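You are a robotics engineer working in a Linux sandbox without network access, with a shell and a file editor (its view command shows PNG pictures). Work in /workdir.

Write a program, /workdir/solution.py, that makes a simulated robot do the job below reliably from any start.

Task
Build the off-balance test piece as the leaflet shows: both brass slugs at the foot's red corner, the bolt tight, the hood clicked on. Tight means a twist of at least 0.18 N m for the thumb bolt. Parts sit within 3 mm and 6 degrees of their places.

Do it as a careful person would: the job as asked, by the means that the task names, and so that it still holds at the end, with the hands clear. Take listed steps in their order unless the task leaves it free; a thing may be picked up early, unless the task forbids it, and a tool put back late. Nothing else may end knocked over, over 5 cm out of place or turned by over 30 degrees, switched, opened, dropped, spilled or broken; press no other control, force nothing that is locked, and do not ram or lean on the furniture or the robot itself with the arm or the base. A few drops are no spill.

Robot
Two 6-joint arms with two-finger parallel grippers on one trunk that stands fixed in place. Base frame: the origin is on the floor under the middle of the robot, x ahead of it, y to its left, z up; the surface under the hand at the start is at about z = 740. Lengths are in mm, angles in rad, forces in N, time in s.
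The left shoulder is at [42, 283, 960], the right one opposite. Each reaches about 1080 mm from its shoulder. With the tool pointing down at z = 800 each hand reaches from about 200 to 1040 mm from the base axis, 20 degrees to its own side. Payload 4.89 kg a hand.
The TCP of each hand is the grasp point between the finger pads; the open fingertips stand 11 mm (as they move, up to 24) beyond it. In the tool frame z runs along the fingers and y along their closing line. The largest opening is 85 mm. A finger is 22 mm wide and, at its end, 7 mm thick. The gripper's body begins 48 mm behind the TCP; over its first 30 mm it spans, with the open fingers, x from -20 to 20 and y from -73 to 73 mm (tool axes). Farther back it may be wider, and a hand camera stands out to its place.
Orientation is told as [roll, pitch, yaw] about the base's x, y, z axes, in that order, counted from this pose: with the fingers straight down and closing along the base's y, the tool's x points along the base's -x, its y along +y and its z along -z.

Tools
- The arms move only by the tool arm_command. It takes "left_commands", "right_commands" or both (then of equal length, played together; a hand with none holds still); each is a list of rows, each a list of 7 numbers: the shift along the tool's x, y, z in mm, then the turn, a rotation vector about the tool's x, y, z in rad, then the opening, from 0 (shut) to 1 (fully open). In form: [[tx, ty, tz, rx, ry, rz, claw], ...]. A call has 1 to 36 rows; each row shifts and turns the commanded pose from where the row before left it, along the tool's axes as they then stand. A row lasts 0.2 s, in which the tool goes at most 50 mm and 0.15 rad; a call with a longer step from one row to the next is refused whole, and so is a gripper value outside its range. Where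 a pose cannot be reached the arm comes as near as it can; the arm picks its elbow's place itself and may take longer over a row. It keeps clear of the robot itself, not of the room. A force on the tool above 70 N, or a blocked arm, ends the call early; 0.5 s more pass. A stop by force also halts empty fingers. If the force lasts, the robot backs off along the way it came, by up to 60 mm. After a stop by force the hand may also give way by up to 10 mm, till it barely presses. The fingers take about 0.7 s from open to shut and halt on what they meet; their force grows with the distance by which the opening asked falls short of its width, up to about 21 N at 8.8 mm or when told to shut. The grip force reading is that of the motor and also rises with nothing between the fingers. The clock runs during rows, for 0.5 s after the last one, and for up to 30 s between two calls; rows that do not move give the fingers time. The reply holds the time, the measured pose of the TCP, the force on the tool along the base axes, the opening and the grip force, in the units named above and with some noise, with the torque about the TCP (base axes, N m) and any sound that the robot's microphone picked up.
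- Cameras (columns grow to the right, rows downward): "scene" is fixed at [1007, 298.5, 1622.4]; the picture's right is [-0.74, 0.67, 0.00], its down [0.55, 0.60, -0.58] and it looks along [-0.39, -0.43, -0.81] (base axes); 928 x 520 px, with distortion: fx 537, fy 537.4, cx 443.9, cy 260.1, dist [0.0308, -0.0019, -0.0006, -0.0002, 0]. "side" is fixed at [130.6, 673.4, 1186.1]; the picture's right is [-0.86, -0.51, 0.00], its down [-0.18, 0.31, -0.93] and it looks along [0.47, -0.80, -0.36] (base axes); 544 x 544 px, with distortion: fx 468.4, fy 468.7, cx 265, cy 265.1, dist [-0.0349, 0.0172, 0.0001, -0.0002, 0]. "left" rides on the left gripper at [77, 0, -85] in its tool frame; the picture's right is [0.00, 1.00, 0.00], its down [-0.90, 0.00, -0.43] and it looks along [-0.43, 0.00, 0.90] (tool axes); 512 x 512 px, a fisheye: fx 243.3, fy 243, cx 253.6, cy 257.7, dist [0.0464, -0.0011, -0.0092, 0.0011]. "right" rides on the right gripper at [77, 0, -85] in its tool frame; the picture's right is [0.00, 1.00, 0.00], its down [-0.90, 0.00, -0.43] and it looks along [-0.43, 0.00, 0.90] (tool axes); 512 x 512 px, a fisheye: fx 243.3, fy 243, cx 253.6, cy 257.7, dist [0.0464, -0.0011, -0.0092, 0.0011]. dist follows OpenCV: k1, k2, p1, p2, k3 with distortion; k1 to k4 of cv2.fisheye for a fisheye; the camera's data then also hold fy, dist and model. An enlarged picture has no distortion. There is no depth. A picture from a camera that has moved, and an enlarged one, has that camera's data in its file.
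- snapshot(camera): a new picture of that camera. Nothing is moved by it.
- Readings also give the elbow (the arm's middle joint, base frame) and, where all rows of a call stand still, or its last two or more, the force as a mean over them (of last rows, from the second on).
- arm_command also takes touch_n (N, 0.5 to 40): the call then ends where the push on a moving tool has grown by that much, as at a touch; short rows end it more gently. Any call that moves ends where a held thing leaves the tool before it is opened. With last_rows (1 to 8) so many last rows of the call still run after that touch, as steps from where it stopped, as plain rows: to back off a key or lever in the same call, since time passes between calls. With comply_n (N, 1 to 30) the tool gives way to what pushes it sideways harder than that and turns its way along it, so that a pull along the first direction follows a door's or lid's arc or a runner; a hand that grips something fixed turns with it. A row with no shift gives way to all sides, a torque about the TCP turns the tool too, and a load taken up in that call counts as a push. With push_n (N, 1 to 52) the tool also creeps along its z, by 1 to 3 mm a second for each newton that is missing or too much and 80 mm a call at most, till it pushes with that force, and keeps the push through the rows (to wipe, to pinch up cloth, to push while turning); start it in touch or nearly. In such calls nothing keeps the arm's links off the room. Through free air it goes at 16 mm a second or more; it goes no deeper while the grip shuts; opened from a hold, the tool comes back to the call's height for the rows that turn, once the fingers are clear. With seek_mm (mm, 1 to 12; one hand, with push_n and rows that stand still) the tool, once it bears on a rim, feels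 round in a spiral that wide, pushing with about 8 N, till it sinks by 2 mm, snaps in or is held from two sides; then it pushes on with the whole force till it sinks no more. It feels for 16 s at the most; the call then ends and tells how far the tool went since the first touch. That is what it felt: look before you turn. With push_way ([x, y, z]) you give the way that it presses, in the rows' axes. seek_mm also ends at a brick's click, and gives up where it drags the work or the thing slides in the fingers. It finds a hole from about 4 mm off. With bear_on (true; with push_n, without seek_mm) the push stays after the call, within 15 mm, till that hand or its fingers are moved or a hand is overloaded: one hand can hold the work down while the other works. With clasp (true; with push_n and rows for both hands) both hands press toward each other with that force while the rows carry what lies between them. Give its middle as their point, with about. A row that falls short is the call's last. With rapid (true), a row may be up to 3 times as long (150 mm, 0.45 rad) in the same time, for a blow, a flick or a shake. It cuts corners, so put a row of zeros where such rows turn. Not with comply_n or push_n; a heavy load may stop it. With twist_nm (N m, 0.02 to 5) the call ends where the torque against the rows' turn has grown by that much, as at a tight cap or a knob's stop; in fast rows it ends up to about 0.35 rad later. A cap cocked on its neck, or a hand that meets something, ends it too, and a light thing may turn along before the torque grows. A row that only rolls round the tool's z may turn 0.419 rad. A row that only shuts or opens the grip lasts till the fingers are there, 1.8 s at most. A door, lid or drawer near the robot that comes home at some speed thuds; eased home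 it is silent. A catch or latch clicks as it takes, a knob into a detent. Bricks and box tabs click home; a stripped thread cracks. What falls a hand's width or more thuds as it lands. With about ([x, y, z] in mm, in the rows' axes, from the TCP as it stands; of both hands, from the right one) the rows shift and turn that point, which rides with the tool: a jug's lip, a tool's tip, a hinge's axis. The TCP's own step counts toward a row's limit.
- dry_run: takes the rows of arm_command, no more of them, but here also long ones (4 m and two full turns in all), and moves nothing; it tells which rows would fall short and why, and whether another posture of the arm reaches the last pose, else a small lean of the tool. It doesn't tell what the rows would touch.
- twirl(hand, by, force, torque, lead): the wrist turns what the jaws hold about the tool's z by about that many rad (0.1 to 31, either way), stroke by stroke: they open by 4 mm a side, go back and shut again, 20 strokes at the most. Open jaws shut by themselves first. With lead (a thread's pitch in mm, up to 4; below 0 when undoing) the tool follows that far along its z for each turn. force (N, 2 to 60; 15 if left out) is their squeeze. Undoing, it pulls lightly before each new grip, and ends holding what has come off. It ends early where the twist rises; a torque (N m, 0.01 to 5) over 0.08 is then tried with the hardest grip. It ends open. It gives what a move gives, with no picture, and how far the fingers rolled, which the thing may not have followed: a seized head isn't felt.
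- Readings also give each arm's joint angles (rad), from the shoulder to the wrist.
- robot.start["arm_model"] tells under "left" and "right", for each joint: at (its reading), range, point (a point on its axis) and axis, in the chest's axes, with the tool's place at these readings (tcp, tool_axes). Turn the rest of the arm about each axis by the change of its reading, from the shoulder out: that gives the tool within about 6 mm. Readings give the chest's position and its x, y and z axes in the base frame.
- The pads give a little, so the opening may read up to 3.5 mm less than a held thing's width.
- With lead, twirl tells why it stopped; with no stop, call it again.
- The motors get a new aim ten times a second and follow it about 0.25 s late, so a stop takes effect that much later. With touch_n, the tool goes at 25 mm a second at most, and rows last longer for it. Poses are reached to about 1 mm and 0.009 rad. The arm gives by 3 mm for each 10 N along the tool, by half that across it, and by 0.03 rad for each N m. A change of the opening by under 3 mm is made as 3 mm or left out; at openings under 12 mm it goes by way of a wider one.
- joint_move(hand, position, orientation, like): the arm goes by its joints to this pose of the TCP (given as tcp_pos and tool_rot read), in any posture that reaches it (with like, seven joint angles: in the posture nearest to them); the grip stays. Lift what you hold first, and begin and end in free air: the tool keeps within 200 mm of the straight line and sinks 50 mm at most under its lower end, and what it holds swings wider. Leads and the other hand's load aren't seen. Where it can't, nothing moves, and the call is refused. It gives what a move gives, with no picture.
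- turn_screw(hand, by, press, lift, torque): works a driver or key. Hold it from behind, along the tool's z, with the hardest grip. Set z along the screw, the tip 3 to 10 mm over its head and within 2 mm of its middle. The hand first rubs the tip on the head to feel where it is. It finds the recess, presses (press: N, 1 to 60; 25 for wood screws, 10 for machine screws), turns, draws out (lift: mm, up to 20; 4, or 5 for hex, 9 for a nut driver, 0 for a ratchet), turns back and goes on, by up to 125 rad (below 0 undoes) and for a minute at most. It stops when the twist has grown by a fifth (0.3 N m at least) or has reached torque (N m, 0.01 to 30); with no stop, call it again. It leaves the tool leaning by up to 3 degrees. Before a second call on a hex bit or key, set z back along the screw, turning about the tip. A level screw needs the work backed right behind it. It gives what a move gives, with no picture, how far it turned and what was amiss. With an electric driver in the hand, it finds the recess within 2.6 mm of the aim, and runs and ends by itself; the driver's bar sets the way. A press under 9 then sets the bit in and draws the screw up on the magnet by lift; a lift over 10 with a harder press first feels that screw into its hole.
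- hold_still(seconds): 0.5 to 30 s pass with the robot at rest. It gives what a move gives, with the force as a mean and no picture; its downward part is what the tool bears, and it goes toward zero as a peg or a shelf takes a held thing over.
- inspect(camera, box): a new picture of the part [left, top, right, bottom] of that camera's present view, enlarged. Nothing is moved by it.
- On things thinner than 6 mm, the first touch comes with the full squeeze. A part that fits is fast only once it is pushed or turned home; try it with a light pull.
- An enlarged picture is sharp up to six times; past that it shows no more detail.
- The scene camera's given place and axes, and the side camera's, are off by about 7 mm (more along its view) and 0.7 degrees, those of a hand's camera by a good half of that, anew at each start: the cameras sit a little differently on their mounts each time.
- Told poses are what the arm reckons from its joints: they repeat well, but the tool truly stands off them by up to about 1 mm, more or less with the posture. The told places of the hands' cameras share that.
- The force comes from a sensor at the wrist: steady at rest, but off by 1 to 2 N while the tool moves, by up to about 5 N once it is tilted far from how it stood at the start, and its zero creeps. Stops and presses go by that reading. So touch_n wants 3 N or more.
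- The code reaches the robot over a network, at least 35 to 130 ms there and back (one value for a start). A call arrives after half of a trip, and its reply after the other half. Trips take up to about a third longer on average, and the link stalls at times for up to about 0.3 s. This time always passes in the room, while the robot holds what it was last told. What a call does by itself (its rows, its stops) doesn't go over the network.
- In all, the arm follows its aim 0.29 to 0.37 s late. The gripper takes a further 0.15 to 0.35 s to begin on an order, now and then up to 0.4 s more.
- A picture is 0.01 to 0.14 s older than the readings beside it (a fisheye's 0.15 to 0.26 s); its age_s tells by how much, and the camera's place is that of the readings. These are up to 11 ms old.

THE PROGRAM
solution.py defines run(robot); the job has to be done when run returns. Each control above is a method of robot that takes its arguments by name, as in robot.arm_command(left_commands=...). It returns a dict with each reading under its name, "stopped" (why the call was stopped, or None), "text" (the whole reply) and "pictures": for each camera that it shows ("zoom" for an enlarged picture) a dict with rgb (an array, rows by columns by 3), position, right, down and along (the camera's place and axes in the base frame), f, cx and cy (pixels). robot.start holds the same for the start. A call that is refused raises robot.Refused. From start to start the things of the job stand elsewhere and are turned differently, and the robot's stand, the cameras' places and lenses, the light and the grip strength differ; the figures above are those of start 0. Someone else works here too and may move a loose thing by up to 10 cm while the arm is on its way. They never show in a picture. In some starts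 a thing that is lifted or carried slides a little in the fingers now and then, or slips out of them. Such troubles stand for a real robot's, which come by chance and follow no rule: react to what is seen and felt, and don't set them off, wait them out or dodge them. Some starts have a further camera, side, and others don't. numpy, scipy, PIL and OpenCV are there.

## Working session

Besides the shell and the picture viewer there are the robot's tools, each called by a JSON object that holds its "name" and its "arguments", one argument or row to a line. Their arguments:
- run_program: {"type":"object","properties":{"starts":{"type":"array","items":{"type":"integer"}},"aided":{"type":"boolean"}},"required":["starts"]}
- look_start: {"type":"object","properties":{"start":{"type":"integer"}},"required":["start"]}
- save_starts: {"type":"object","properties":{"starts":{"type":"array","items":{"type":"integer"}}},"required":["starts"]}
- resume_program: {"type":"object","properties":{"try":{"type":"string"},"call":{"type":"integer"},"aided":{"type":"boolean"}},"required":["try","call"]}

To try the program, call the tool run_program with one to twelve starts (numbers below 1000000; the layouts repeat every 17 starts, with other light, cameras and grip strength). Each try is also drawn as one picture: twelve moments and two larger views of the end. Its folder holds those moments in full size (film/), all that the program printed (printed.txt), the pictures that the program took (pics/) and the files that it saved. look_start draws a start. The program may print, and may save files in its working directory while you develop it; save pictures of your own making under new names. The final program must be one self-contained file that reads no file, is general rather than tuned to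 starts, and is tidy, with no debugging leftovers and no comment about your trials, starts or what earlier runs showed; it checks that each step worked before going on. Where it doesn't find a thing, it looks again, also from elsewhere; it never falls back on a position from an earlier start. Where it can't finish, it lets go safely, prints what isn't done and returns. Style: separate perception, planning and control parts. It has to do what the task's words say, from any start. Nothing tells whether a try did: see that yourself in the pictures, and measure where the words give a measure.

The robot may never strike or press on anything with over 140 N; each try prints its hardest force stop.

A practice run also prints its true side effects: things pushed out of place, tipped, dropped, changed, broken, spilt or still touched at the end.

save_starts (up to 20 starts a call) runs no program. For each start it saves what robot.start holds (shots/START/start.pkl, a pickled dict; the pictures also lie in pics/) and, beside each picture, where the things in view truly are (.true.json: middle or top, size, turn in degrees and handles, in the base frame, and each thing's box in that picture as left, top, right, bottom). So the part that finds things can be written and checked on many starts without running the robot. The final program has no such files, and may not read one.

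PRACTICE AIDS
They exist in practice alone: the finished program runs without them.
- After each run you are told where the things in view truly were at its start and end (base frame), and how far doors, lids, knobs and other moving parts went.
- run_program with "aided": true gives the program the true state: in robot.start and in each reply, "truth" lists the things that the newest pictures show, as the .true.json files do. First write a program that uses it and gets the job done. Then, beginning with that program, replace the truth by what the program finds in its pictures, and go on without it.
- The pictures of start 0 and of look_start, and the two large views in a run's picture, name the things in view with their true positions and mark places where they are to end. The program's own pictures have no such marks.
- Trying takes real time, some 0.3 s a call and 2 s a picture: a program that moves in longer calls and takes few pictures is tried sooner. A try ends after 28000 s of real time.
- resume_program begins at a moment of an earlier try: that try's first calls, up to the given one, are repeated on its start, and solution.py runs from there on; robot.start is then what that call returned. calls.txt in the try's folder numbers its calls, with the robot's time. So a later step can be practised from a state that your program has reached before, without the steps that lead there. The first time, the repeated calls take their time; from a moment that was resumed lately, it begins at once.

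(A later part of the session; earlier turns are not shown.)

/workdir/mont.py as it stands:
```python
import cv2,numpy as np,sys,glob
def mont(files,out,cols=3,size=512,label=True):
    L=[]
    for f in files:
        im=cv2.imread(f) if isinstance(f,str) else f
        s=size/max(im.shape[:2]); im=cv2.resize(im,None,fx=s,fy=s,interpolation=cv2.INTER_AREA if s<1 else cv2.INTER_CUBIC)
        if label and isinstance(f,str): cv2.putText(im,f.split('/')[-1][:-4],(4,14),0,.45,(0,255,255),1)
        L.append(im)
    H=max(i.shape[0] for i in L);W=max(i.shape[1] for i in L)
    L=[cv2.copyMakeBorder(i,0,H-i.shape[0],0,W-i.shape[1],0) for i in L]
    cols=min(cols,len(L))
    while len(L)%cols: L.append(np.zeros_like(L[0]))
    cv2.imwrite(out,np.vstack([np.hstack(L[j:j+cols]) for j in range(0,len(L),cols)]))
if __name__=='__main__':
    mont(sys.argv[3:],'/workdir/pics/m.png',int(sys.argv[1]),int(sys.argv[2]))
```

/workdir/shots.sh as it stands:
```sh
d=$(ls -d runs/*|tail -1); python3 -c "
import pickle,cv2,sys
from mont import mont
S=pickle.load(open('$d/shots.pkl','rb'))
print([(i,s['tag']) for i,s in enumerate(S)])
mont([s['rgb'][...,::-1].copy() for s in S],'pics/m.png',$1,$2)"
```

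{"name": "run_program", "arguments": {
  "starts": [18,19,20,23,29,31],
  "aided": true
}}

```text
start 18: the program ran to its end; ended at 47 s after 34 calls; force stops 0; side effects: none; picture: runs/008_start18/film.png
truly, at the start (base frame, mm): brass slug middle [580.0, 50.0, 761.0], turned -90.0 degrees; aluminium slug middle [512.0, 100.0, 756.0], turned -45.0 degrees; aluminium slug middle [630.0, 100.0, 761.0], turned -90.0 degrees; brass slug middle [549.0, 206.0, 756.0], turned -73.0 degrees; green plastic slug middle [580.0, 100.0, 761.0], turned -90.0 degrees; green plastic slug middle [683.0, 24.0, 756.0], turned 174.0 degrees; slug carrier middle [788.0, 120.0, 759.0], turned 52.0 degrees; slug keeper middle [769.0, 249.0, 750.0], turned 87.0 degrees; six-sided sleeve middle [600.0, -304.0, 781.0], turned -42.0 degrees; end plate middle [753.0, -19.0, 751.0], turned -168.0 degrees; thumb bolt middle [723.0, -352.0, 748.0], turned -62.0 degrees; marker hood middle [456.0, -364.0, 753.0], turned 153.0 degrees; test piece foot middle [595.0, -100.0, 762.0], turned -90.0 degrees; tennis ball middle [658.0, 303.0, 777.0], turned 64.0 degrees; small red dish middle [658.0, 303.0, 750.0], turned -116.0 degrees; test piece leaflet middle [1001.0, -46.0, 873.0], turned -88.0 degrees
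truly, at the end (base frame, mm): brass slug middle [580.0, 50.0, 761.0], turned -90.0 degrees; aluminium slug middle [512.0, 100.0, 756.0], turned -45.0 degrees; aluminium slug middle [630.0, 100.0, 761.0], turned -90.0 degrees; brass slug middle [549.0, 206.0, 756.0], turned -73.0 degrees; green plastic slug middle [580.0, 100.0, 761.0], turned -90.0 degrees; green plastic slug middle [683.0, 24.0, 756.0], turned 174.0 degrees; slug carrier middle [788.0, 120.0, 759.0], turned 52.0 degrees; slug keeper middle [769.0, 249.0, 750.0], turned 87.0 degrees; six-sided sleeve middle [600.0, -304.0, 781.0], turned -42.0 degrees; end plate middle [753.0, -19.0, 751.0], turned -168.0 degrees; thumb bolt middle [723.0, -352.0, 748.0], turned -62.0 degrees; marker hood middle [456.0, -364.0, 753.0], turned 153.0 degrees; test piece foot middle [595.0, -100.0, 762.0], turned -90.0 degrees; test piece leaflet middle [1001.0, -46.0, 873.0], turned -88.0 degrees; tennis ball middle [658.0, 303.0, 777.0], turned 64.0 degrees; small red dish middle [658.0, 303.0, 750.0], turned -116.0 degrees
 fly [ 450.  550. 1050.] err [-0.6 -1.2  2.7]

start 19: the program ran to its end; ended at 46 s after 34 calls; force stops 0; side effects: none; picture: runs/008_start19/film.png
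truly, at the start (base frame, mm): brass slug middle [563.0, -56.0, 756.0], turned 21.0 degrees; aluminium slug middle [379.0, 43.0, 756.0], turned -127.0 degrees; aluminium slug middle [665.0, -33.0, 756.0], turned 75.0 degrees; brass slug middle [690.0, 2.0, 756.0], turned 111.0 degrees; green plastic slug middle [452.0, -41.0, 756.0], turned -23.0 degrees; green plastic slug middle [645.0, 6.0, 756.0], turned -174.0 degrees; slug carrier middle [424.0, -169.0, 759.0], turned 140.0 degrees; slug keeper middle [378.0, 126.0, 750.0], turned -103.0 degrees; six-sided sleeve middle [699.0, -158.0, 781.0], turned 26.0 degrees; end plate middle [656.0, -466.0, 751.0], turned -47.0 degrees; thumb bolt middle [606.0, -360.0, 748.0], turned -24.0 degrees; marker hood middle [421.0, -420.0, 753.0], turned 124.0 degrees; tennis ball middle [653.0, 179.0, 777.0], turned 62.0 degrees; small red dish middle [653.0, 179.0, 750.0], turned -118.0 degrees; test piece foot middle [545.0, -150.0, 762.0], turned -90.0 degrees; test piece leaflet middle [922.0, -193.0, 873.0], turned -88.0 degrees
truly, at the end (base frame, mm): brass slug middle [563.0, -56.0, 756.0], turned 21.0 degrees; aluminium slug middle [379.0, 43.0, 756.0], turned -127.0 degrees; aluminium slug middle [665.0, -33.0, 756.0], turned 75.0 degrees; brass slug middle [690.0, 2.0, 756.0], turned 111.0 degrees; green plastic slug middle [452.0, -41.0, 756.0], turned -23.0 degrees; green plastic slug middle [645.0, 6.0, 756.0], turned -174.0 degrees; slug carrier middle [424.0, -169.0, 759.0], turned 140.0 degrees; slug keeper middle [378.0, 126.0, 750.0], turned -103.0 degrees; six-sided sleeve middle [699.0, -158.0, 781.0], turned 26.0 degrees; end plate middle [656.0, -466.0, 751.0], turned -47.0 degrees; thumb bolt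 middle [606.0, -360.0, 748.0], turned -24.0 degrees; marker hood middle [421.0, -420.0, 753.0], turned 124.0 degrees; test piece foot middle [545.0, -150.0, 762.0], turned -90.0 degrees; tennis ball middle [653.0, 179.0, 777.0], turned 62.0 degrees; small red dish middle [653.0, 179.0, 750.0], turned -118.0 degrees; test piece leaflet middle [922.0, -193.0, 873.0], turned -88.0 degrees

start 20: the program ran to its end; ended at 47 s after 34 calls; force stops 0; side effects: none; picture: runs/008_start20/film.png
truly, at the start (base frame, mm): brass slug middle [468.0, 57.0, 756.0], turned -60.0 degrees; aluminium slug middle [530.0, 200.0, 761.0], turned -90.0 degrees; aluminium slug middle [652.0, 153.0, 756.0], turned 68.0 degrees; brass slug middle [580.0, 200.0, 761.0], turned -90.0 degrees; green plastic slug middle [497.0, 129.0, 756.0], turned -148.0 degrees; green plastic slug middle [578.0, 24.0, 747.0], turned 0.0 degrees; slug carrier middle [651.0, 8.0, 759.0], turned 49.0 degrees; slug keeper middle [743.0, 159.0, 750.0], turned -63.0 degrees; six-sided sleeve middle [762.0, -73.0, 781.0], turned -96.0 degrees; end plate middle [748.0, 34.0, 751.0], turned 177.0 degrees; thumb bolt middle [592.0, -151.0, 748.0], turned 10.0 degrees; marker hood middle [493.0, -270.0, 753.0], turned -122.0 degrees; tennis ball middle [657.0, 335.0, 777.0], turned 62.0 degrees; small red dish middle [657.0, 335.0, 750.0], turned -118.0 degrees; test piece foot middle [545.0, -50.0, 762.0], turned -90.0 degrees; test piece leaflet middle [938.0, 42.0, 873.0], turned -94.0 degrees
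truly, at the end (base frame, mm): brass slug middle [468.0, 57.0, 756.0], turned -60.0 degrees; aluminium slug middle [530.0, 200.0, 761.0], turned -90.0 degrees; aluminium slug middle [652.0, 153.0, 756.0], turned 68.0 degrees; brass slug middle [580.0, 200.0, 761.0], turned -90.0 degrees; green plastic slug middle [497.0, 129.0, 756.0], turned -148.0 degrees; green plastic slug middle [578.0, 24.0, 747.0], turned 0.0 degrees; slug carrier middle [651.0, 8.0, 759.0], turned 49.0 degrees; slug keeper middle [743.0, 159.0, 750.0], turned -63.0 degrees; six-sided sleeve middle [762.0, -73.0, 781.0], turned -96.0 degrees; end plate middle [748.0, 34.0, 751.0], turned 177.0 degrees; thumb bolt middle [592.0, -151.0, 748.0], turned 10.0 degrees; marker hood middle [493.0, -270.0, 753.0], turned -122.0 degrees; test piece foot middle [545.0, -50.0, 762.0], turned -90.0 degrees; test piece leaflet middle [938.0, 42.0, 873.0], turned -94.0 degrees; tennis ball middle [657.0, 335.0, 777.0], turned 62.0 degrees; small red dish middle [657.0, 335.0, 750.0], turned -118.0 degrees

start 23: the program ran to its end; ended at 51 s after 34 calls; force stops 0; side effects: none; picture: runs/008_start23/film.png
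truly, at the start (base frame, mm): brass slug middle [590.0, 114.0, 756.0], turned 76.0 degrees; aluminium slug middle [557.0, 149.0, 756.0], turned -84.0 degrees; aluminium slug middle [730.0, 200.0, 761.0], turned -90.0 degrees; brass slug middle [730.0, 250.0, 761.0], turned -90.0 degrees; green plastic slug middle [589.0, 155.0, 756.0], turned 10.0 degrees; green plastic slug middle [730.0, 150.0, 761.0], turned -90.0 degrees; slug carrier middle [576.0, -23.0, 759.0], turned 11.0 degrees; slug keeper middle [815.0, 277.0, 750.0], turned 179.0 degrees; six-sided sleeve middle [616.0, -121.0, 781.0], turned 149.0 degrees; end plate middle [853.0, 89.0, 751.0], turned 8.0 degrees; thumb bolt middle [839.0, -4.0, 748.0], turned 140.0 degrees; marker hood middle [723.0, -269.0, 753.0], turned -75.0 degrees; tennis ball middle [587.0, 383.0, 777.0], turned 125.0 degrees; small red dish middle [587.0, 383.0, 750.0], turned -55.0 degrees; test piece foot middle [695.0, 0.0, 762.0], turned -90.0 degrees
truly, at the end (base frame, mm): brass slug middle [590.0, 114.0, 756.0], turned 76.0 degrees; aluminium slug middle [557.0, 149.0, 756.0], turned -84.0 degrees; aluminium slug middle [730.0, 200.0, 761.0], turned -90.0 degrees; brass slug middle [730.0, 250.0, 761.0], turned -90.0 degrees; green plastic slug middle [589.0, 155.0, 756.0], turned 10.0 degrees; green plastic slug middle [730.0, 150.0, 761.0], turned -90.0 degrees; slug carrier middle [576.0, -23.0, 759.0], turned 11.0 degrees; slug keeper middle [815.0, 277.0, 750.0], turned 179.0 degrees; six-sided sleeve middle [616.0, -121.0, 781.0], turned 149.0 degrees; end plate middle [853.0, 89.0, 751.0], turned 8.0 degrees; thumb bolt middle [839.0, -4.0, 748.0], turned 140.0 degrees; marker hood middle [723.0, -269.0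, 753.0], turned -75.0 degrees; test piece foot middle [695.0, 0.0, 762.0], turned -90.0 degrees; tennis ball middle [587.0, 383.0, 777.0], turned 125.0 degrees; test piece leaflet middle [1047.0, -10.0, 873.0], turned -96.0 degrees; small red dish middle [587.0, 383.0, 750.0], turned -55.0 degrees

start 29: the program ran to its end; ended at 45 s after 34 calls; force stops 0; side effects: none; picture: runs/008_start29/film.png
truly, at the start (base frame, mm): brass slug middle [647.0, -52.0, 756.0], turned -93.0 degrees; aluminium slug middle [503.0, 207.0, 756.0], turned -11.0 degrees; aluminium slug middle [716.0, 8.0, 756.0], turned -161.0 degrees; brass slug middle [712.0, 179.0, 756.0], turned -9.0 degrees; green plastic slug middle [451.0, 197.0, 756.0], turned 79.0 degrees; green plastic slug middle [562.0, 25.0, 747.0], turned -89.0 degrees; slug carrier middle [748.0, -155.0, 759.0], turned -139.0 degrees; slug keeper middle [779.0, 119.0, 750.0], turned -55.0 degrees; six-sided sleeve middle [517.0, -159.0, 781.0], turned -45.0 degrees; end plate middle [577.0, -410.0, 751.0], turned 23.0 degrees; thumb bolt middle [702.0, -247.0, 751.0], turned -11.0 degrees; marker hood middle [402.0, -191.0, 753.0], turned -92.0 degrees; test piece foot middle [545.0, -50.0, 762.0], turned -90.0 degrees; tennis ball middle [421.0, 326.0, 777.0], turned 94.0 degrees; small red dish middle [421.0, 326.0, 750.0], turned -86.0 degrees
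truly, at the end (base frame, mm): brass slug middle [647.0, -52.0, 756.0], turned -93.0 degrees; aluminium slug middle [503.0, 207.0, 756.0], turned -11.0 degrees; aluminium slug middle [716.0, 8.0, 756.0], turned -161.0 degrees; brass slug middle [712.0, 179.0, 756.0], turned -9.0 degrees; green plastic slug middle [451.0, 197.0, 756.0], turned 79.0 degrees; green plastic slug middle [562.0, 25.0, 747.0], turned -89.0 degrees; slug carrier middle [748.0, -155.0, 759.0], turned -139.0 degrees; slug keeper middle [779.0, 119.0, 750.0], turned -55.0 degrees; six-sided sleeve middle [517.0, -159.0, 781.0], turned -45.0 degrees; end plate middle [577.0, -410.0, 751.0], turned 23.0 degrees; thumb bolt middle [702.0, -247.0, 751.0], turned -11.0 degrees; marker hood middle [402.0, -191.0, 753.0], turned -92.0 degrees; test piece foot middle [545.0, -50.0, 762.0], turned -90.0 degrees; tennis ball middle [421.0, 326.0, 777.0], turned 94.0 degrees; small red dish middle [421.0, 326.0, 750.0], turned -86.0 degrees; test piece leaflet middle [962.0, -48.0, 873.0], turned -90.0 degrees

start 31: the program ran to its end; ended at 47 s after 34 calls; force stops 0; side effects: none; picture: runs/008_start31/film.png
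truly, at the start (base frame, mm): brass slug middle [651.0, -11.0, 756.0], turned 154.0 degrees; aluminium slug middle [490.0, 140.0, 756.0], turned 41.0 degrees; aluminium slug middle [730.0, 50.0, 761.0], turned -90.0 degrees; brass slug middle [848.0, 112.0, 756.0], turned -134.0 degrees; green plastic slug middle [546.0, 2.0, 756.0], turned -160.0 degrees; green plastic slug middle [730.0, 0.0, 761.0], turned -90.0 degrees; slug carrier middle [842.0, -48.0, 759.0], turned 46.0 degrees; slug keeper middle [941.0, -33.0, 750.0], turned 86.0 degrees; six-sided sleeve middle [769.0, -413.0, 781.0], turned -133.0 degrees; end plate middle [808.0, -156.0, 751.0], turned 134.0 degrees; thumb bolt middle [918.0, -339.0, 748.0], turned 35.0 degrees; marker hood middle [612.0, -379.0, 753.0], turned 37.0 degrees; tennis ball middle [805.0, 205.0, 777.0], turned 82.0 degrees; small red dish middle [805.0, 205.0, 750.0], turned -98.0 degrees; test piece foot middle [695.0, -150.0, 762.0], turned -90.0 degrees
truly, at the end (base frame, mm): brass slug middle [651.0, -11.0, 756.0], turned 154.0 degrees; aluminium slug middle [490.0, 140.0, 756.0], turned 41.0 degrees; aluminium slug middle [730.0, 50.0, 761.0], turned -90.0 degrees; brass slug middle [848.0, 112.0, 756.0], turned -134.0 degrees; green plastic slug middle [546.0, 2.0, 756.0], turned -160.0 degrees; green plastic slug middle [730.0, 0.0, 761.0], turned -90.0 degrees; slug carrier middle [842.0, -48.0, 759.0], turned 46.0 degrees; slug keeper middle [941.0, -33.0, 750.0], turned 86.0 degrees; six-sided sleeve middle [769.0, -413.0, 781.0], turned -133.0 degrees; end plate middle [808.0, -156.0, 751.0], turned 134.0 degrees; thumb bolt middle [918.0, -339.0, 748.0], turned 35.0 degrees; marker hood middle [612.0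, -379.0, 753.0], turned 37.0 degrees; test piece foot middle [695.0, -150.0, 762.0], turned -90.0 degrees; tennis ball middle [805.0, 205.0, 777.0], turned 82.0 degrees; small red dish middle [805.0, 205.0, 750.0], turned -98.0 degrees; test piece leaflet middle [1093.0, -145.0, 873.0], turned -89.0 degrees
 fly [ 729.12677408 -152.          910.3996067 ] err [-37.1  46.9  23.1]
 fly [ 450.  550. 1050.] err [-3.1 -0.9 -2.1]
```

```bash
cd /workdir; ls runs; bash shots.sh 8 230
```

```text
002_start15
003_start0
004_start0
005_start0
006_start0
007_start0
008_start18
008_start19
008_start20
008_start23
008_start29
008_start31
[(0, 'survey'), (1, 'survey'), (2, 'survey'), (3, 'survey'), (4, 'calib'), (5, 'calib'), (6, 'calib'), (7, 'calib'), (8, 'survey'), (9, 'survey'), (10, 'survey'), (11, 'survey'), (12, 'calib'), (13, 'calib'), (14, 'calib'), (15, 'calib')]
```

View /workdir/pics/m.png

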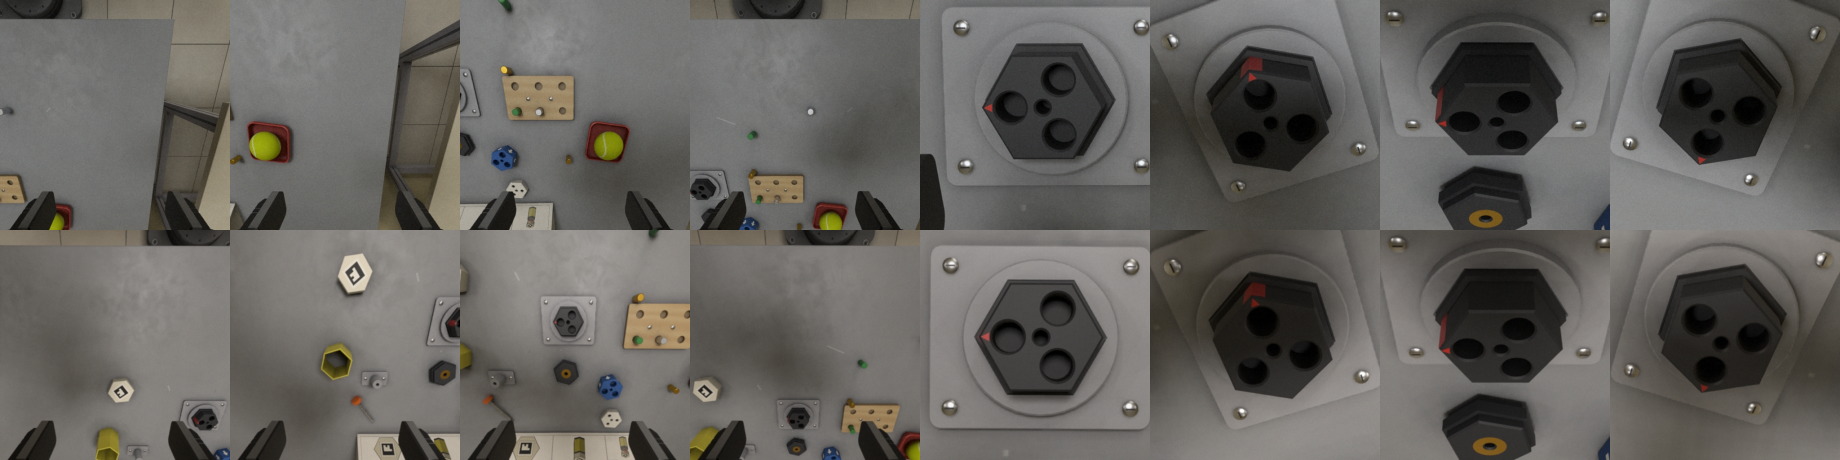

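```bash
cd /workdir && ls -la . exp src runs && cat exp/base.py && cat exp/geo.py
```

```text
.:
total 56
drwxr-xr-x  8 agent agent 4096 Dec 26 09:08 .
drwxr-xr-x 22 root  root  4096 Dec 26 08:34 ..
drwxr-xr-x  2 agent agent 4096 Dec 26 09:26 exp
-rw-r--r--  1 agent agent  817 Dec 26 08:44 mont.py
drwxr-xr-x  2 agent agent 4096 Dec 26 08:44 pics
drwxr-xr-x 14 agent agent 4096 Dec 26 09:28 runs
drwxr-xr-x 19 agent agent 4096 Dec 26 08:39 shots
-rw-r--r--  1 agent agent  236 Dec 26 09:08 shots.sh
-rw-r--r--  1 agent agent 5349 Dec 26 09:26 solution.py
drwxr-xr-x  2 agent agent 4096 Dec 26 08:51 src
drwxr-xr-x  3 agent agent 4096 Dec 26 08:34 start0
-rw-r--r--  1 agent agent  716 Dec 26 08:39 tools_truth.py

exp:
total 64
drwxr-xr-x 2 agent agent 4096 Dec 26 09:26 .
drwxr-xr-x 8 agent agent 4096 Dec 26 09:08 ..
-rw-r--r-- 1 agent agent 4418 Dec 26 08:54 base.py
-rw-r--r-- 1 agent agent  276 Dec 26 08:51 cal0.pkl
-rw-r--r-- 1 agent agent 1169 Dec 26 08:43 e1.py
-rw-r--r-- 1 agent agent 1467 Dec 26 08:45 e2.py
-rw-r--r-- 1 agent agent 2267 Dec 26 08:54 e3.py
-rw-r--r-- 1 agent agent 1002 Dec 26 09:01 e4.py
-rw-r--r-- 1 agent agent 1598 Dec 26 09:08 e5.py
-rw-r--r-- 1 agent agent  931 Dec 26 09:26 e6.py
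-rw-r--r-- 1 agent agent 4970 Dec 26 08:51 geo.py
-rw-r--r-- 1 agent agent 2109 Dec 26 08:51 geo1.py
-rw-r--r-- 1 agent agent 1955 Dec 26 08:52 geo2.py
-rw-r--r-- 1 agent agent  588 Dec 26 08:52 geo3.py

runs:
total 56
drwxr-xr-x 14 agent agent 4096 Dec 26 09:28 .
drwxr-xr-x  8 agent agent 4096 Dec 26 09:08 ..
drwxr-xr-x  4 agent agent 4096 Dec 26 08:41 002_start15
drwxr-xr-x  4 agent agent 4096 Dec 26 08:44 003_start0
drwxr-xr-x  4 agent agent 4096 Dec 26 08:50 004_start0
drwxr-xr-x  4 agent agent 4096 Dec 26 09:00 005_start0
drwxr-xr-x  4 agent agent 4096 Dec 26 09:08 006_start0
drwxr-xr-x  4 agent agent 4096 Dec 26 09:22 007_start0
drwxr-xr-x  4 agent agent 4096 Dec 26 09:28 008_start18
drwxr-xr-x  4 agent agent 4096 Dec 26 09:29 008_start19
drwxr-xr-x  4 agent agent 4096 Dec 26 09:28 008_start20
drwxr-xr-x  4 agent agent 4096 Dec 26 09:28 008_start23
drwxr-xr-x  4 agent agent 4096 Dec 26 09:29 008_start29
drwxr-xr-x  4 agent agent 4096 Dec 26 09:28 008_start31

src:
total 8
drwxr-xr-x 2 agent agent 4096 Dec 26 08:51 .
drwxr-xr-x 8 agent agent 4096 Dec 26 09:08 ..
import numpy as np, time, pickle
from scipy.spatial.transform import Rotation as Rot
R0=np.diag([-1.,1,-1])
def tool(yaw=0,pitch=0,roll=0):
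    return Rot.from_euler('z',yaw,degrees=True).as_matrix()@Rot.from_euler('y',pitch,degrees=True).as_matrix()@Rot.from_euler('x',roll,degrees=True).as_matrix()@R0
class Arm:
    def __init__(s,robot,h):
        s.r=robot;s.h=h;s.claw=1.0;s.upd(robot.start); s.cp,s.cR=s.p.copy(),s.R.copy()
    def upd(s,rep):
        s.rep=rep
        s.p=np.array(rep[s.h+'_tcp_pos']);s.R=Rot.from_euler('xyz',rep[s.h+'_tool_rot']).as_matrix()@R0
    def rows(s,p,R,step=45,turn=.14,claw=None):
        if claw is not None: s.claw=claw
        d=np.asarray(p,float)-s.p; w=Rot.from_matrix(s.R.T@R).as_rotvec()
        n=max(1,int(np.ceil(max(np.linalg.norm(d)/step,np.linalg.norm(w)/turn))))
        out=[]
        for i in range(n):
            Ri=s.R@Rot.from_rotvec(w*i/n).as_matrix()
            out.append([*map(float,Ri.T@d/n),*map(float,w/n),s.claw])
        return out
    def cmd(s,rows,**k):
        t=time.time()
        rep=s.r.arm_command(**{s.h+'_commands':rows},**k);s.upd(rep);s.dt=time.time()-t
        return rep
    def go(s,p,R=None,step=45,claw=None,still=1,turn=.14,say=True,**k):
        R=s.R if R is None else R
        rows=s.rows(p,R,step,turn,claw)+[[0,0,0,0,0,0,s.claw]]*still
        while rows:
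            rep=s.cmd(rows[:36],**k); rows=rows[36:]
            if rep['stopped']: break
        if say: print(s.h,'go',np.round(p,1),'err',np.round(s.p-p,1),np.round(Rot.from_matrix(s.R@R.T).as_rotvec(),3),'F',rep[s.h+'_ft_force'],'w',rep[s.h+'_grip_width'],'t',rep['t'],'real %.1f'%s.dt,rep['stopped'] or '')
        return rep
    def grip(s,w):
        s.claw=float(w/85.)
        return s.cmd([[0,0,0,0,0,0,s.claw]])
CAMP=np.array([77.,0,-85]); 
def fish(cam,P):
    X=(np.atleast_2d(P)-cam['position'])@np.array([cam['right'],cam['down'],cam['along']]).T
    r=np.hypot(X[:,0],X[:,1])+1e-9; th=np.arctan2(r,X[:,2]); k=cam['dist']
    td=th*(1+k[0]*th**2+k[1]*th**4+k[2]*th**6+k[3]*th**8)
    return np.c_[cam['f']*td*X[:,0]/r+cam['cx'],cam['fy']*td*X[:,1]/r+cam['cy']]
SHOTS=[]
def camnow(a):
    c=dict(a.r.start['pictures'][a.h]) if a.h in a.r.start['pictures'] else dict(f=243.3,fy=243.,cx=256,cy=256,dist=[0.0464,0,-0.009,0.001])
    c['position']=a.p+a.R@CAMP; c['right']=a.R@[0,1,0]; c['down']=a.R@[-.9016,0,-.4325]; c['along']=a.R@[-.4325,0,.9016]
    return c
def zoom(a,P,rad,tag):
    c=camnow(a); P=np.array(P,float); uv=fish(c,P)[0]; h=max(42,245*np.arcsin(min(.9,rad/np.linalg.norm(P-c['position']))))
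    box=[int(np.clip(v,0,512)) for v in (uv[0]-h,uv[1]-h,uv[0]+h,uv[1]+h)]
    r=a.r.inspect(camera=a.h,box=box); p=dict(r['pictures']['zoom'])
    p.update(tag=tag,hand=a.h,tcp=a.p.copy(),R=a.R.copy(),truth=r.get('truth'),w=a.rep[a.h+'_grip_width'],P=P); SHOTS.append(p)
    return p
def dump(): pickle.dump(SHOTS,open('shots.pkl','wb'))
def find(rep,name): return [t for t in rep['truth'] if t['name']==name]
def lookat(a,P,yaw,pitch=0,d=150,down=0):
    R=tool(yaw,pitch); ray=R@Rot.from_euler('y',-down,degrees=True).apply([-.4325,0,.9016])
    a.go(np.array(P)-ray*d-R@CAMP,R,still=2,say=False)
def fly(a,p,yaw,pitch=0,claw=None,still=2,say=False,step=45):
    y0,p0=getattr(a,'yp',(0,0)); p=np.array(p,float)
    if claw is not None: a.claw=claw/85
    n=int(np.ceil(max(1,np.linalg.norm(p-a.p)/step,np.hypot(yaw-y0,pitch-p0)/7.5)))
    rows=[];cp,cR=a.p,a.R
    for i in range(1,n+1):
        t=i/n;q=a.p+(p-a.p)*t;R=tool(y0+(yaw-y0)*t,p0+(pitch-p0)*t)
        rows.append([*map(float,cR.T@(q-cp)),*map(float,Rot.from_matrix(cR.T@R).as_rotvec()),a.claw]);cp,cR=q,R
    rows+=[[0,0,0,0,0,0,a.claw]]*still
    while rows:
        rep=a.cmd(rows[:36]);rows=rows[36:]
        if rep['stopped']: print('STOP',rep['stopped']);break
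    a.yp=(yaw,pitch)
    if say or np.linalg.norm(a.p-p)>2: print(' fly',p,'err',(a.p-p).round(1))
def st(a,tag):
    r=a.rep;print(tag,a.p,'F',r[a.h+'_ft_force'],'T',r[a.h+'_ft_torque'],'w',r[a.h+'_grip_width'],r[a.h+'_gripper_force'],'t',r['t'],(r['stopped'] or '')[:70],[(k,v) for k,v in r.items() if 'sound' in k or 'hear' in k])
def down(a,d,step=2,**k):
    n=int(np.ceil(d/step)); v=a.R.T@[0,0,-d/n]
    return a.cmd([[*map(float,v),0,0,0,a.claw]]*n,**k)
def tr(a,name):
    r=a.r.snapshot(camera=a.h); print('   truth',[(t['centre'],t['yaw'],t['tilt']) for t in r['truth'] if t['name'].endswith(name)])
import numpy as np, cv2, pickle, sys
from scipy.spatial.transform import Rotation as Rot
from scipy.optimize import least_squares
C30=np.cos(np.pi/6)
def lathe(profile,n,at=(0,0),step=1.5):
    """profile: (r,z) walked with the material on the left (bottom->outside->top)"""
    pr=np.array(profile,float); out=[]
    a=np.arange(n)*2*np.pi/n; k=1/np.cos(np.pi/n) if n==6 else 1
    d=np.diff(pr,axis=0); nn=np.c_[d[:,1],-d[:,0]]; nn/=np.linalg.norm(nn,axis=1)[:,None]
    N=lambda j,an:np.array([nn[j,0]*np.cos(an),nn[j,0]*np.sin(an),nn[j,1]])
    V=lambda i,an:np.array([at[0]+k*pr[i,0]*np.cos(an),at[1]+k*pr[i,0]*np.sin(an),pr[i,1]])
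    def seg(p,q,n1,n2,sil,m):
        for t in (np.arange(m)+.5)/m: out.append(np.r_[p+(q-p)*t,(q-p)/np.linalg.norm(q-p),n1,n2,sil])
    for an in a:
        h=np.pi/n
        for i in range(1,len(pr)-1):
            seg(V(i,an),V(i,an+2*h),N(i-1,an+h),N(i,an+h),0,14 if n==6 else 1)
        for j in range(1,len(pr)-2):
            if abs(d[j,1])>2.5: seg(V(j,an),V(j+1,an),N(j,an-h),N(j,an+h),n!=6,8)
    return np.array(out)
def hole(x,y,z,r,c): return lathe([(r+c+1,z),(r+c,z),(r,z-c),(r,z-c-1)],48,(x,y))
def hexp(af,z0,z1,cb,ct):
    r=af/2; p=[(0,z0)]+([(r-cb,z0),(r,z0+cb)] if cb else [(r,z0)])+([(r,z1-ct),(r-ct,z1)] if ct else [(r,z1)])+[(0,z1)]
    return p
def three(f,R): return [f(R*np.cos(a),R*np.sin(a)) for a in (0,2*np.pi/3,4*np.pi/3)]
def poly(pts,z):
    out=[];pts=np.array(pts,float)
    for p,q in zip(pts,np.roll(pts,-1,0)):
        for t in (np.arange(10)+.5)/10: out.append(np.r_[p+(q-p)*t,z,(q-p)/np.linalg.norm(q-p),0,0,0,1,0,0,1,0])
    return np.array(out)
def cam(s,cal):
    M=np.array([s['right'],s['down'],s['along']]); M=Rot.from_matrix(M).as_matrix()
    return Rot.from_rotvec(cal[3:]/100).as_matrix()@M, s['position']+M.T@cal[:3]
def proj(s,cal,P):
    M,c=cam(s,cal);X=(P-c)@M.T; return X[:,:2]/X[:,2:]*s['f']+[s['cx'],s['cy']]
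def place(E,pose):
    R=Rot.from_euler('z',pose[3],degrees=True).as_matrix()
    if len(pose)>4: R=R@Rot.from_euler('y',pose[4],degrees=True).as_matrix()
    return E[:,:3]@R.T+pose[:3],E[:,3:6]@R.T,E[:,6:9]@R.T,E[:,9:12]@R.T
def match(s,cal,E,pose,win):
    P,T,N1,N2=place(E,pose); v=cam(s,cal)[1]-P; v/=np.linalg.norm(v,axis=1)[:,None]
    a,b=(N1*v).sum(1),(N2*v).sum(1)
    vis=np.where(E[:,12]>0,a*b<0,np.maximum(a,b)>.02); idx=np.flatnonzero(vis)
    u=proj(s,cal,P[idx]); t=proj(s,cal,P[idx]+.1*T[idx])-u; t/=np.linalg.norm(t,axis=1)[:,None]; n=np.c_[-t[:,1],t[:,0]]
    if 'im' not in s: s['im']=cv2.GaussianBlur(s['rgb'].astype(np.float32),(0,0),.9)
    o=np.arange(-2*win-1,2*win+1.01,.5); g=0
    for k in (-2,0,2):
        Q=(u+k*t)[:,None]+o[None,:,None]*n[:,None]
        g=g+cv2.remap(s['im'],Q[...,0].astype('f'),Q[...,1].astype('f'),cv2.INTER_LINEAR)/3
    G=np.linalg.norm(g[:,2:]-g[:,:-2],axis=2); o=o[1:-1]
    pk=(G[:,1:-1]>G[:,2:])&(G[:,1:-1]>=G[:,:-2])&(G[:,1:-1]>2)
    sc=np.where(pk,np.sqrt(G[:,1:-1])*np.exp(-.5*(o[1:-1]/win)**2),0); j=sc.argmax(1)+1; r=np.arange(len(j))
    l,m,h=G[r,j-1],G[r,j],G[r,j+1]; off=o[j]+.25*(l-h)/np.minimum(l-2*m+h,-1e-6)
    ok=(sc.max(1)>0)&(u>3).all(1)&(u<508).all(1)
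    return idx[ok],n[ok],(u+off[:,None]*n)[ok],u
def bundle(items,cal,freecal=True,wins=(24,12,6,4,3,2,2),freeshape_from=2):
    # items: dict(model=fn(**p),p=dict,free=[..],pose=array,fp=[idx],shots=[...])
    for it,win in enumerate(wins):
        for o in items:
            E=o['model'](**o['p']); o['E']=E; o['m']=[match(s,cal,E,o['pose'],win) for s in o['shots']]
            o['fr']=o['free'] if it>=freeshape_from else []
            o['dE']=[(o['model'](**{**o['p'],k:o['p'][k]+.01})-E)/.01 for k in o['fr']]
        def unpack(x):
            c=cal+x[:6]*freecal;k=6;out=[]
            for o in items:
                ps=o['pose'].copy();ps[o['fp']]+=x[k:k+len(o['fp'])];k+=len(o['fp']); out.append((ps,x[k:k+len(o['fr'])]));k+=len(o['fr'])
            return c,out
        def res(x):
            c,out=unpack(x);r=[x*.01]
            for o,(ps,dp) in zip(items,out):
                E=o['E']+sum(a*b for a,b in zip(dp,o['dE']));P=place(E,ps)[0]
                for s,(idx,n,q,_) in zip(o['shots'],o['m']): r.append(((proj(s,c,P[idx])-q)*n).sum(1))
            return np.concatenate(r)
        sol=least_squares(res,np.zeros(6+sum(len(o['fp'])+len(o['fr']) for o in items)),loss='cauchy',f_scale=win/2.5,max_nfev=15)
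        cal,out=unpack(sol.x)
        for o,(ps,dp) in zip(items,out):
            o['pose']=ps
            for k,v in zip(o['fr'],dp): o['p'][k]+=v
    print('cal',cal.round(2),'med res',np.median(abs(sol.fun)).round(2))
    for o in items: print(o['shots'][0]['tag'],o['pose'].round(2),{k:round(float(v),2) for k,v in o['p'].items()})
    return cal
def draw(s,cal,o,k=2):
    im=cv2.resize(s['rgb'][...,::-1],None,fx=k,fy=k,interpolation=cv2.INTER_CUBIC)
    for u in match(s,cal,o['model'](**o['p']),o['pose'],2)[3]: cv2.circle(im,tuple(int(round(v)) for v in (u+.5)*k-.5),1,(0,0,255),-1)
    return im
```

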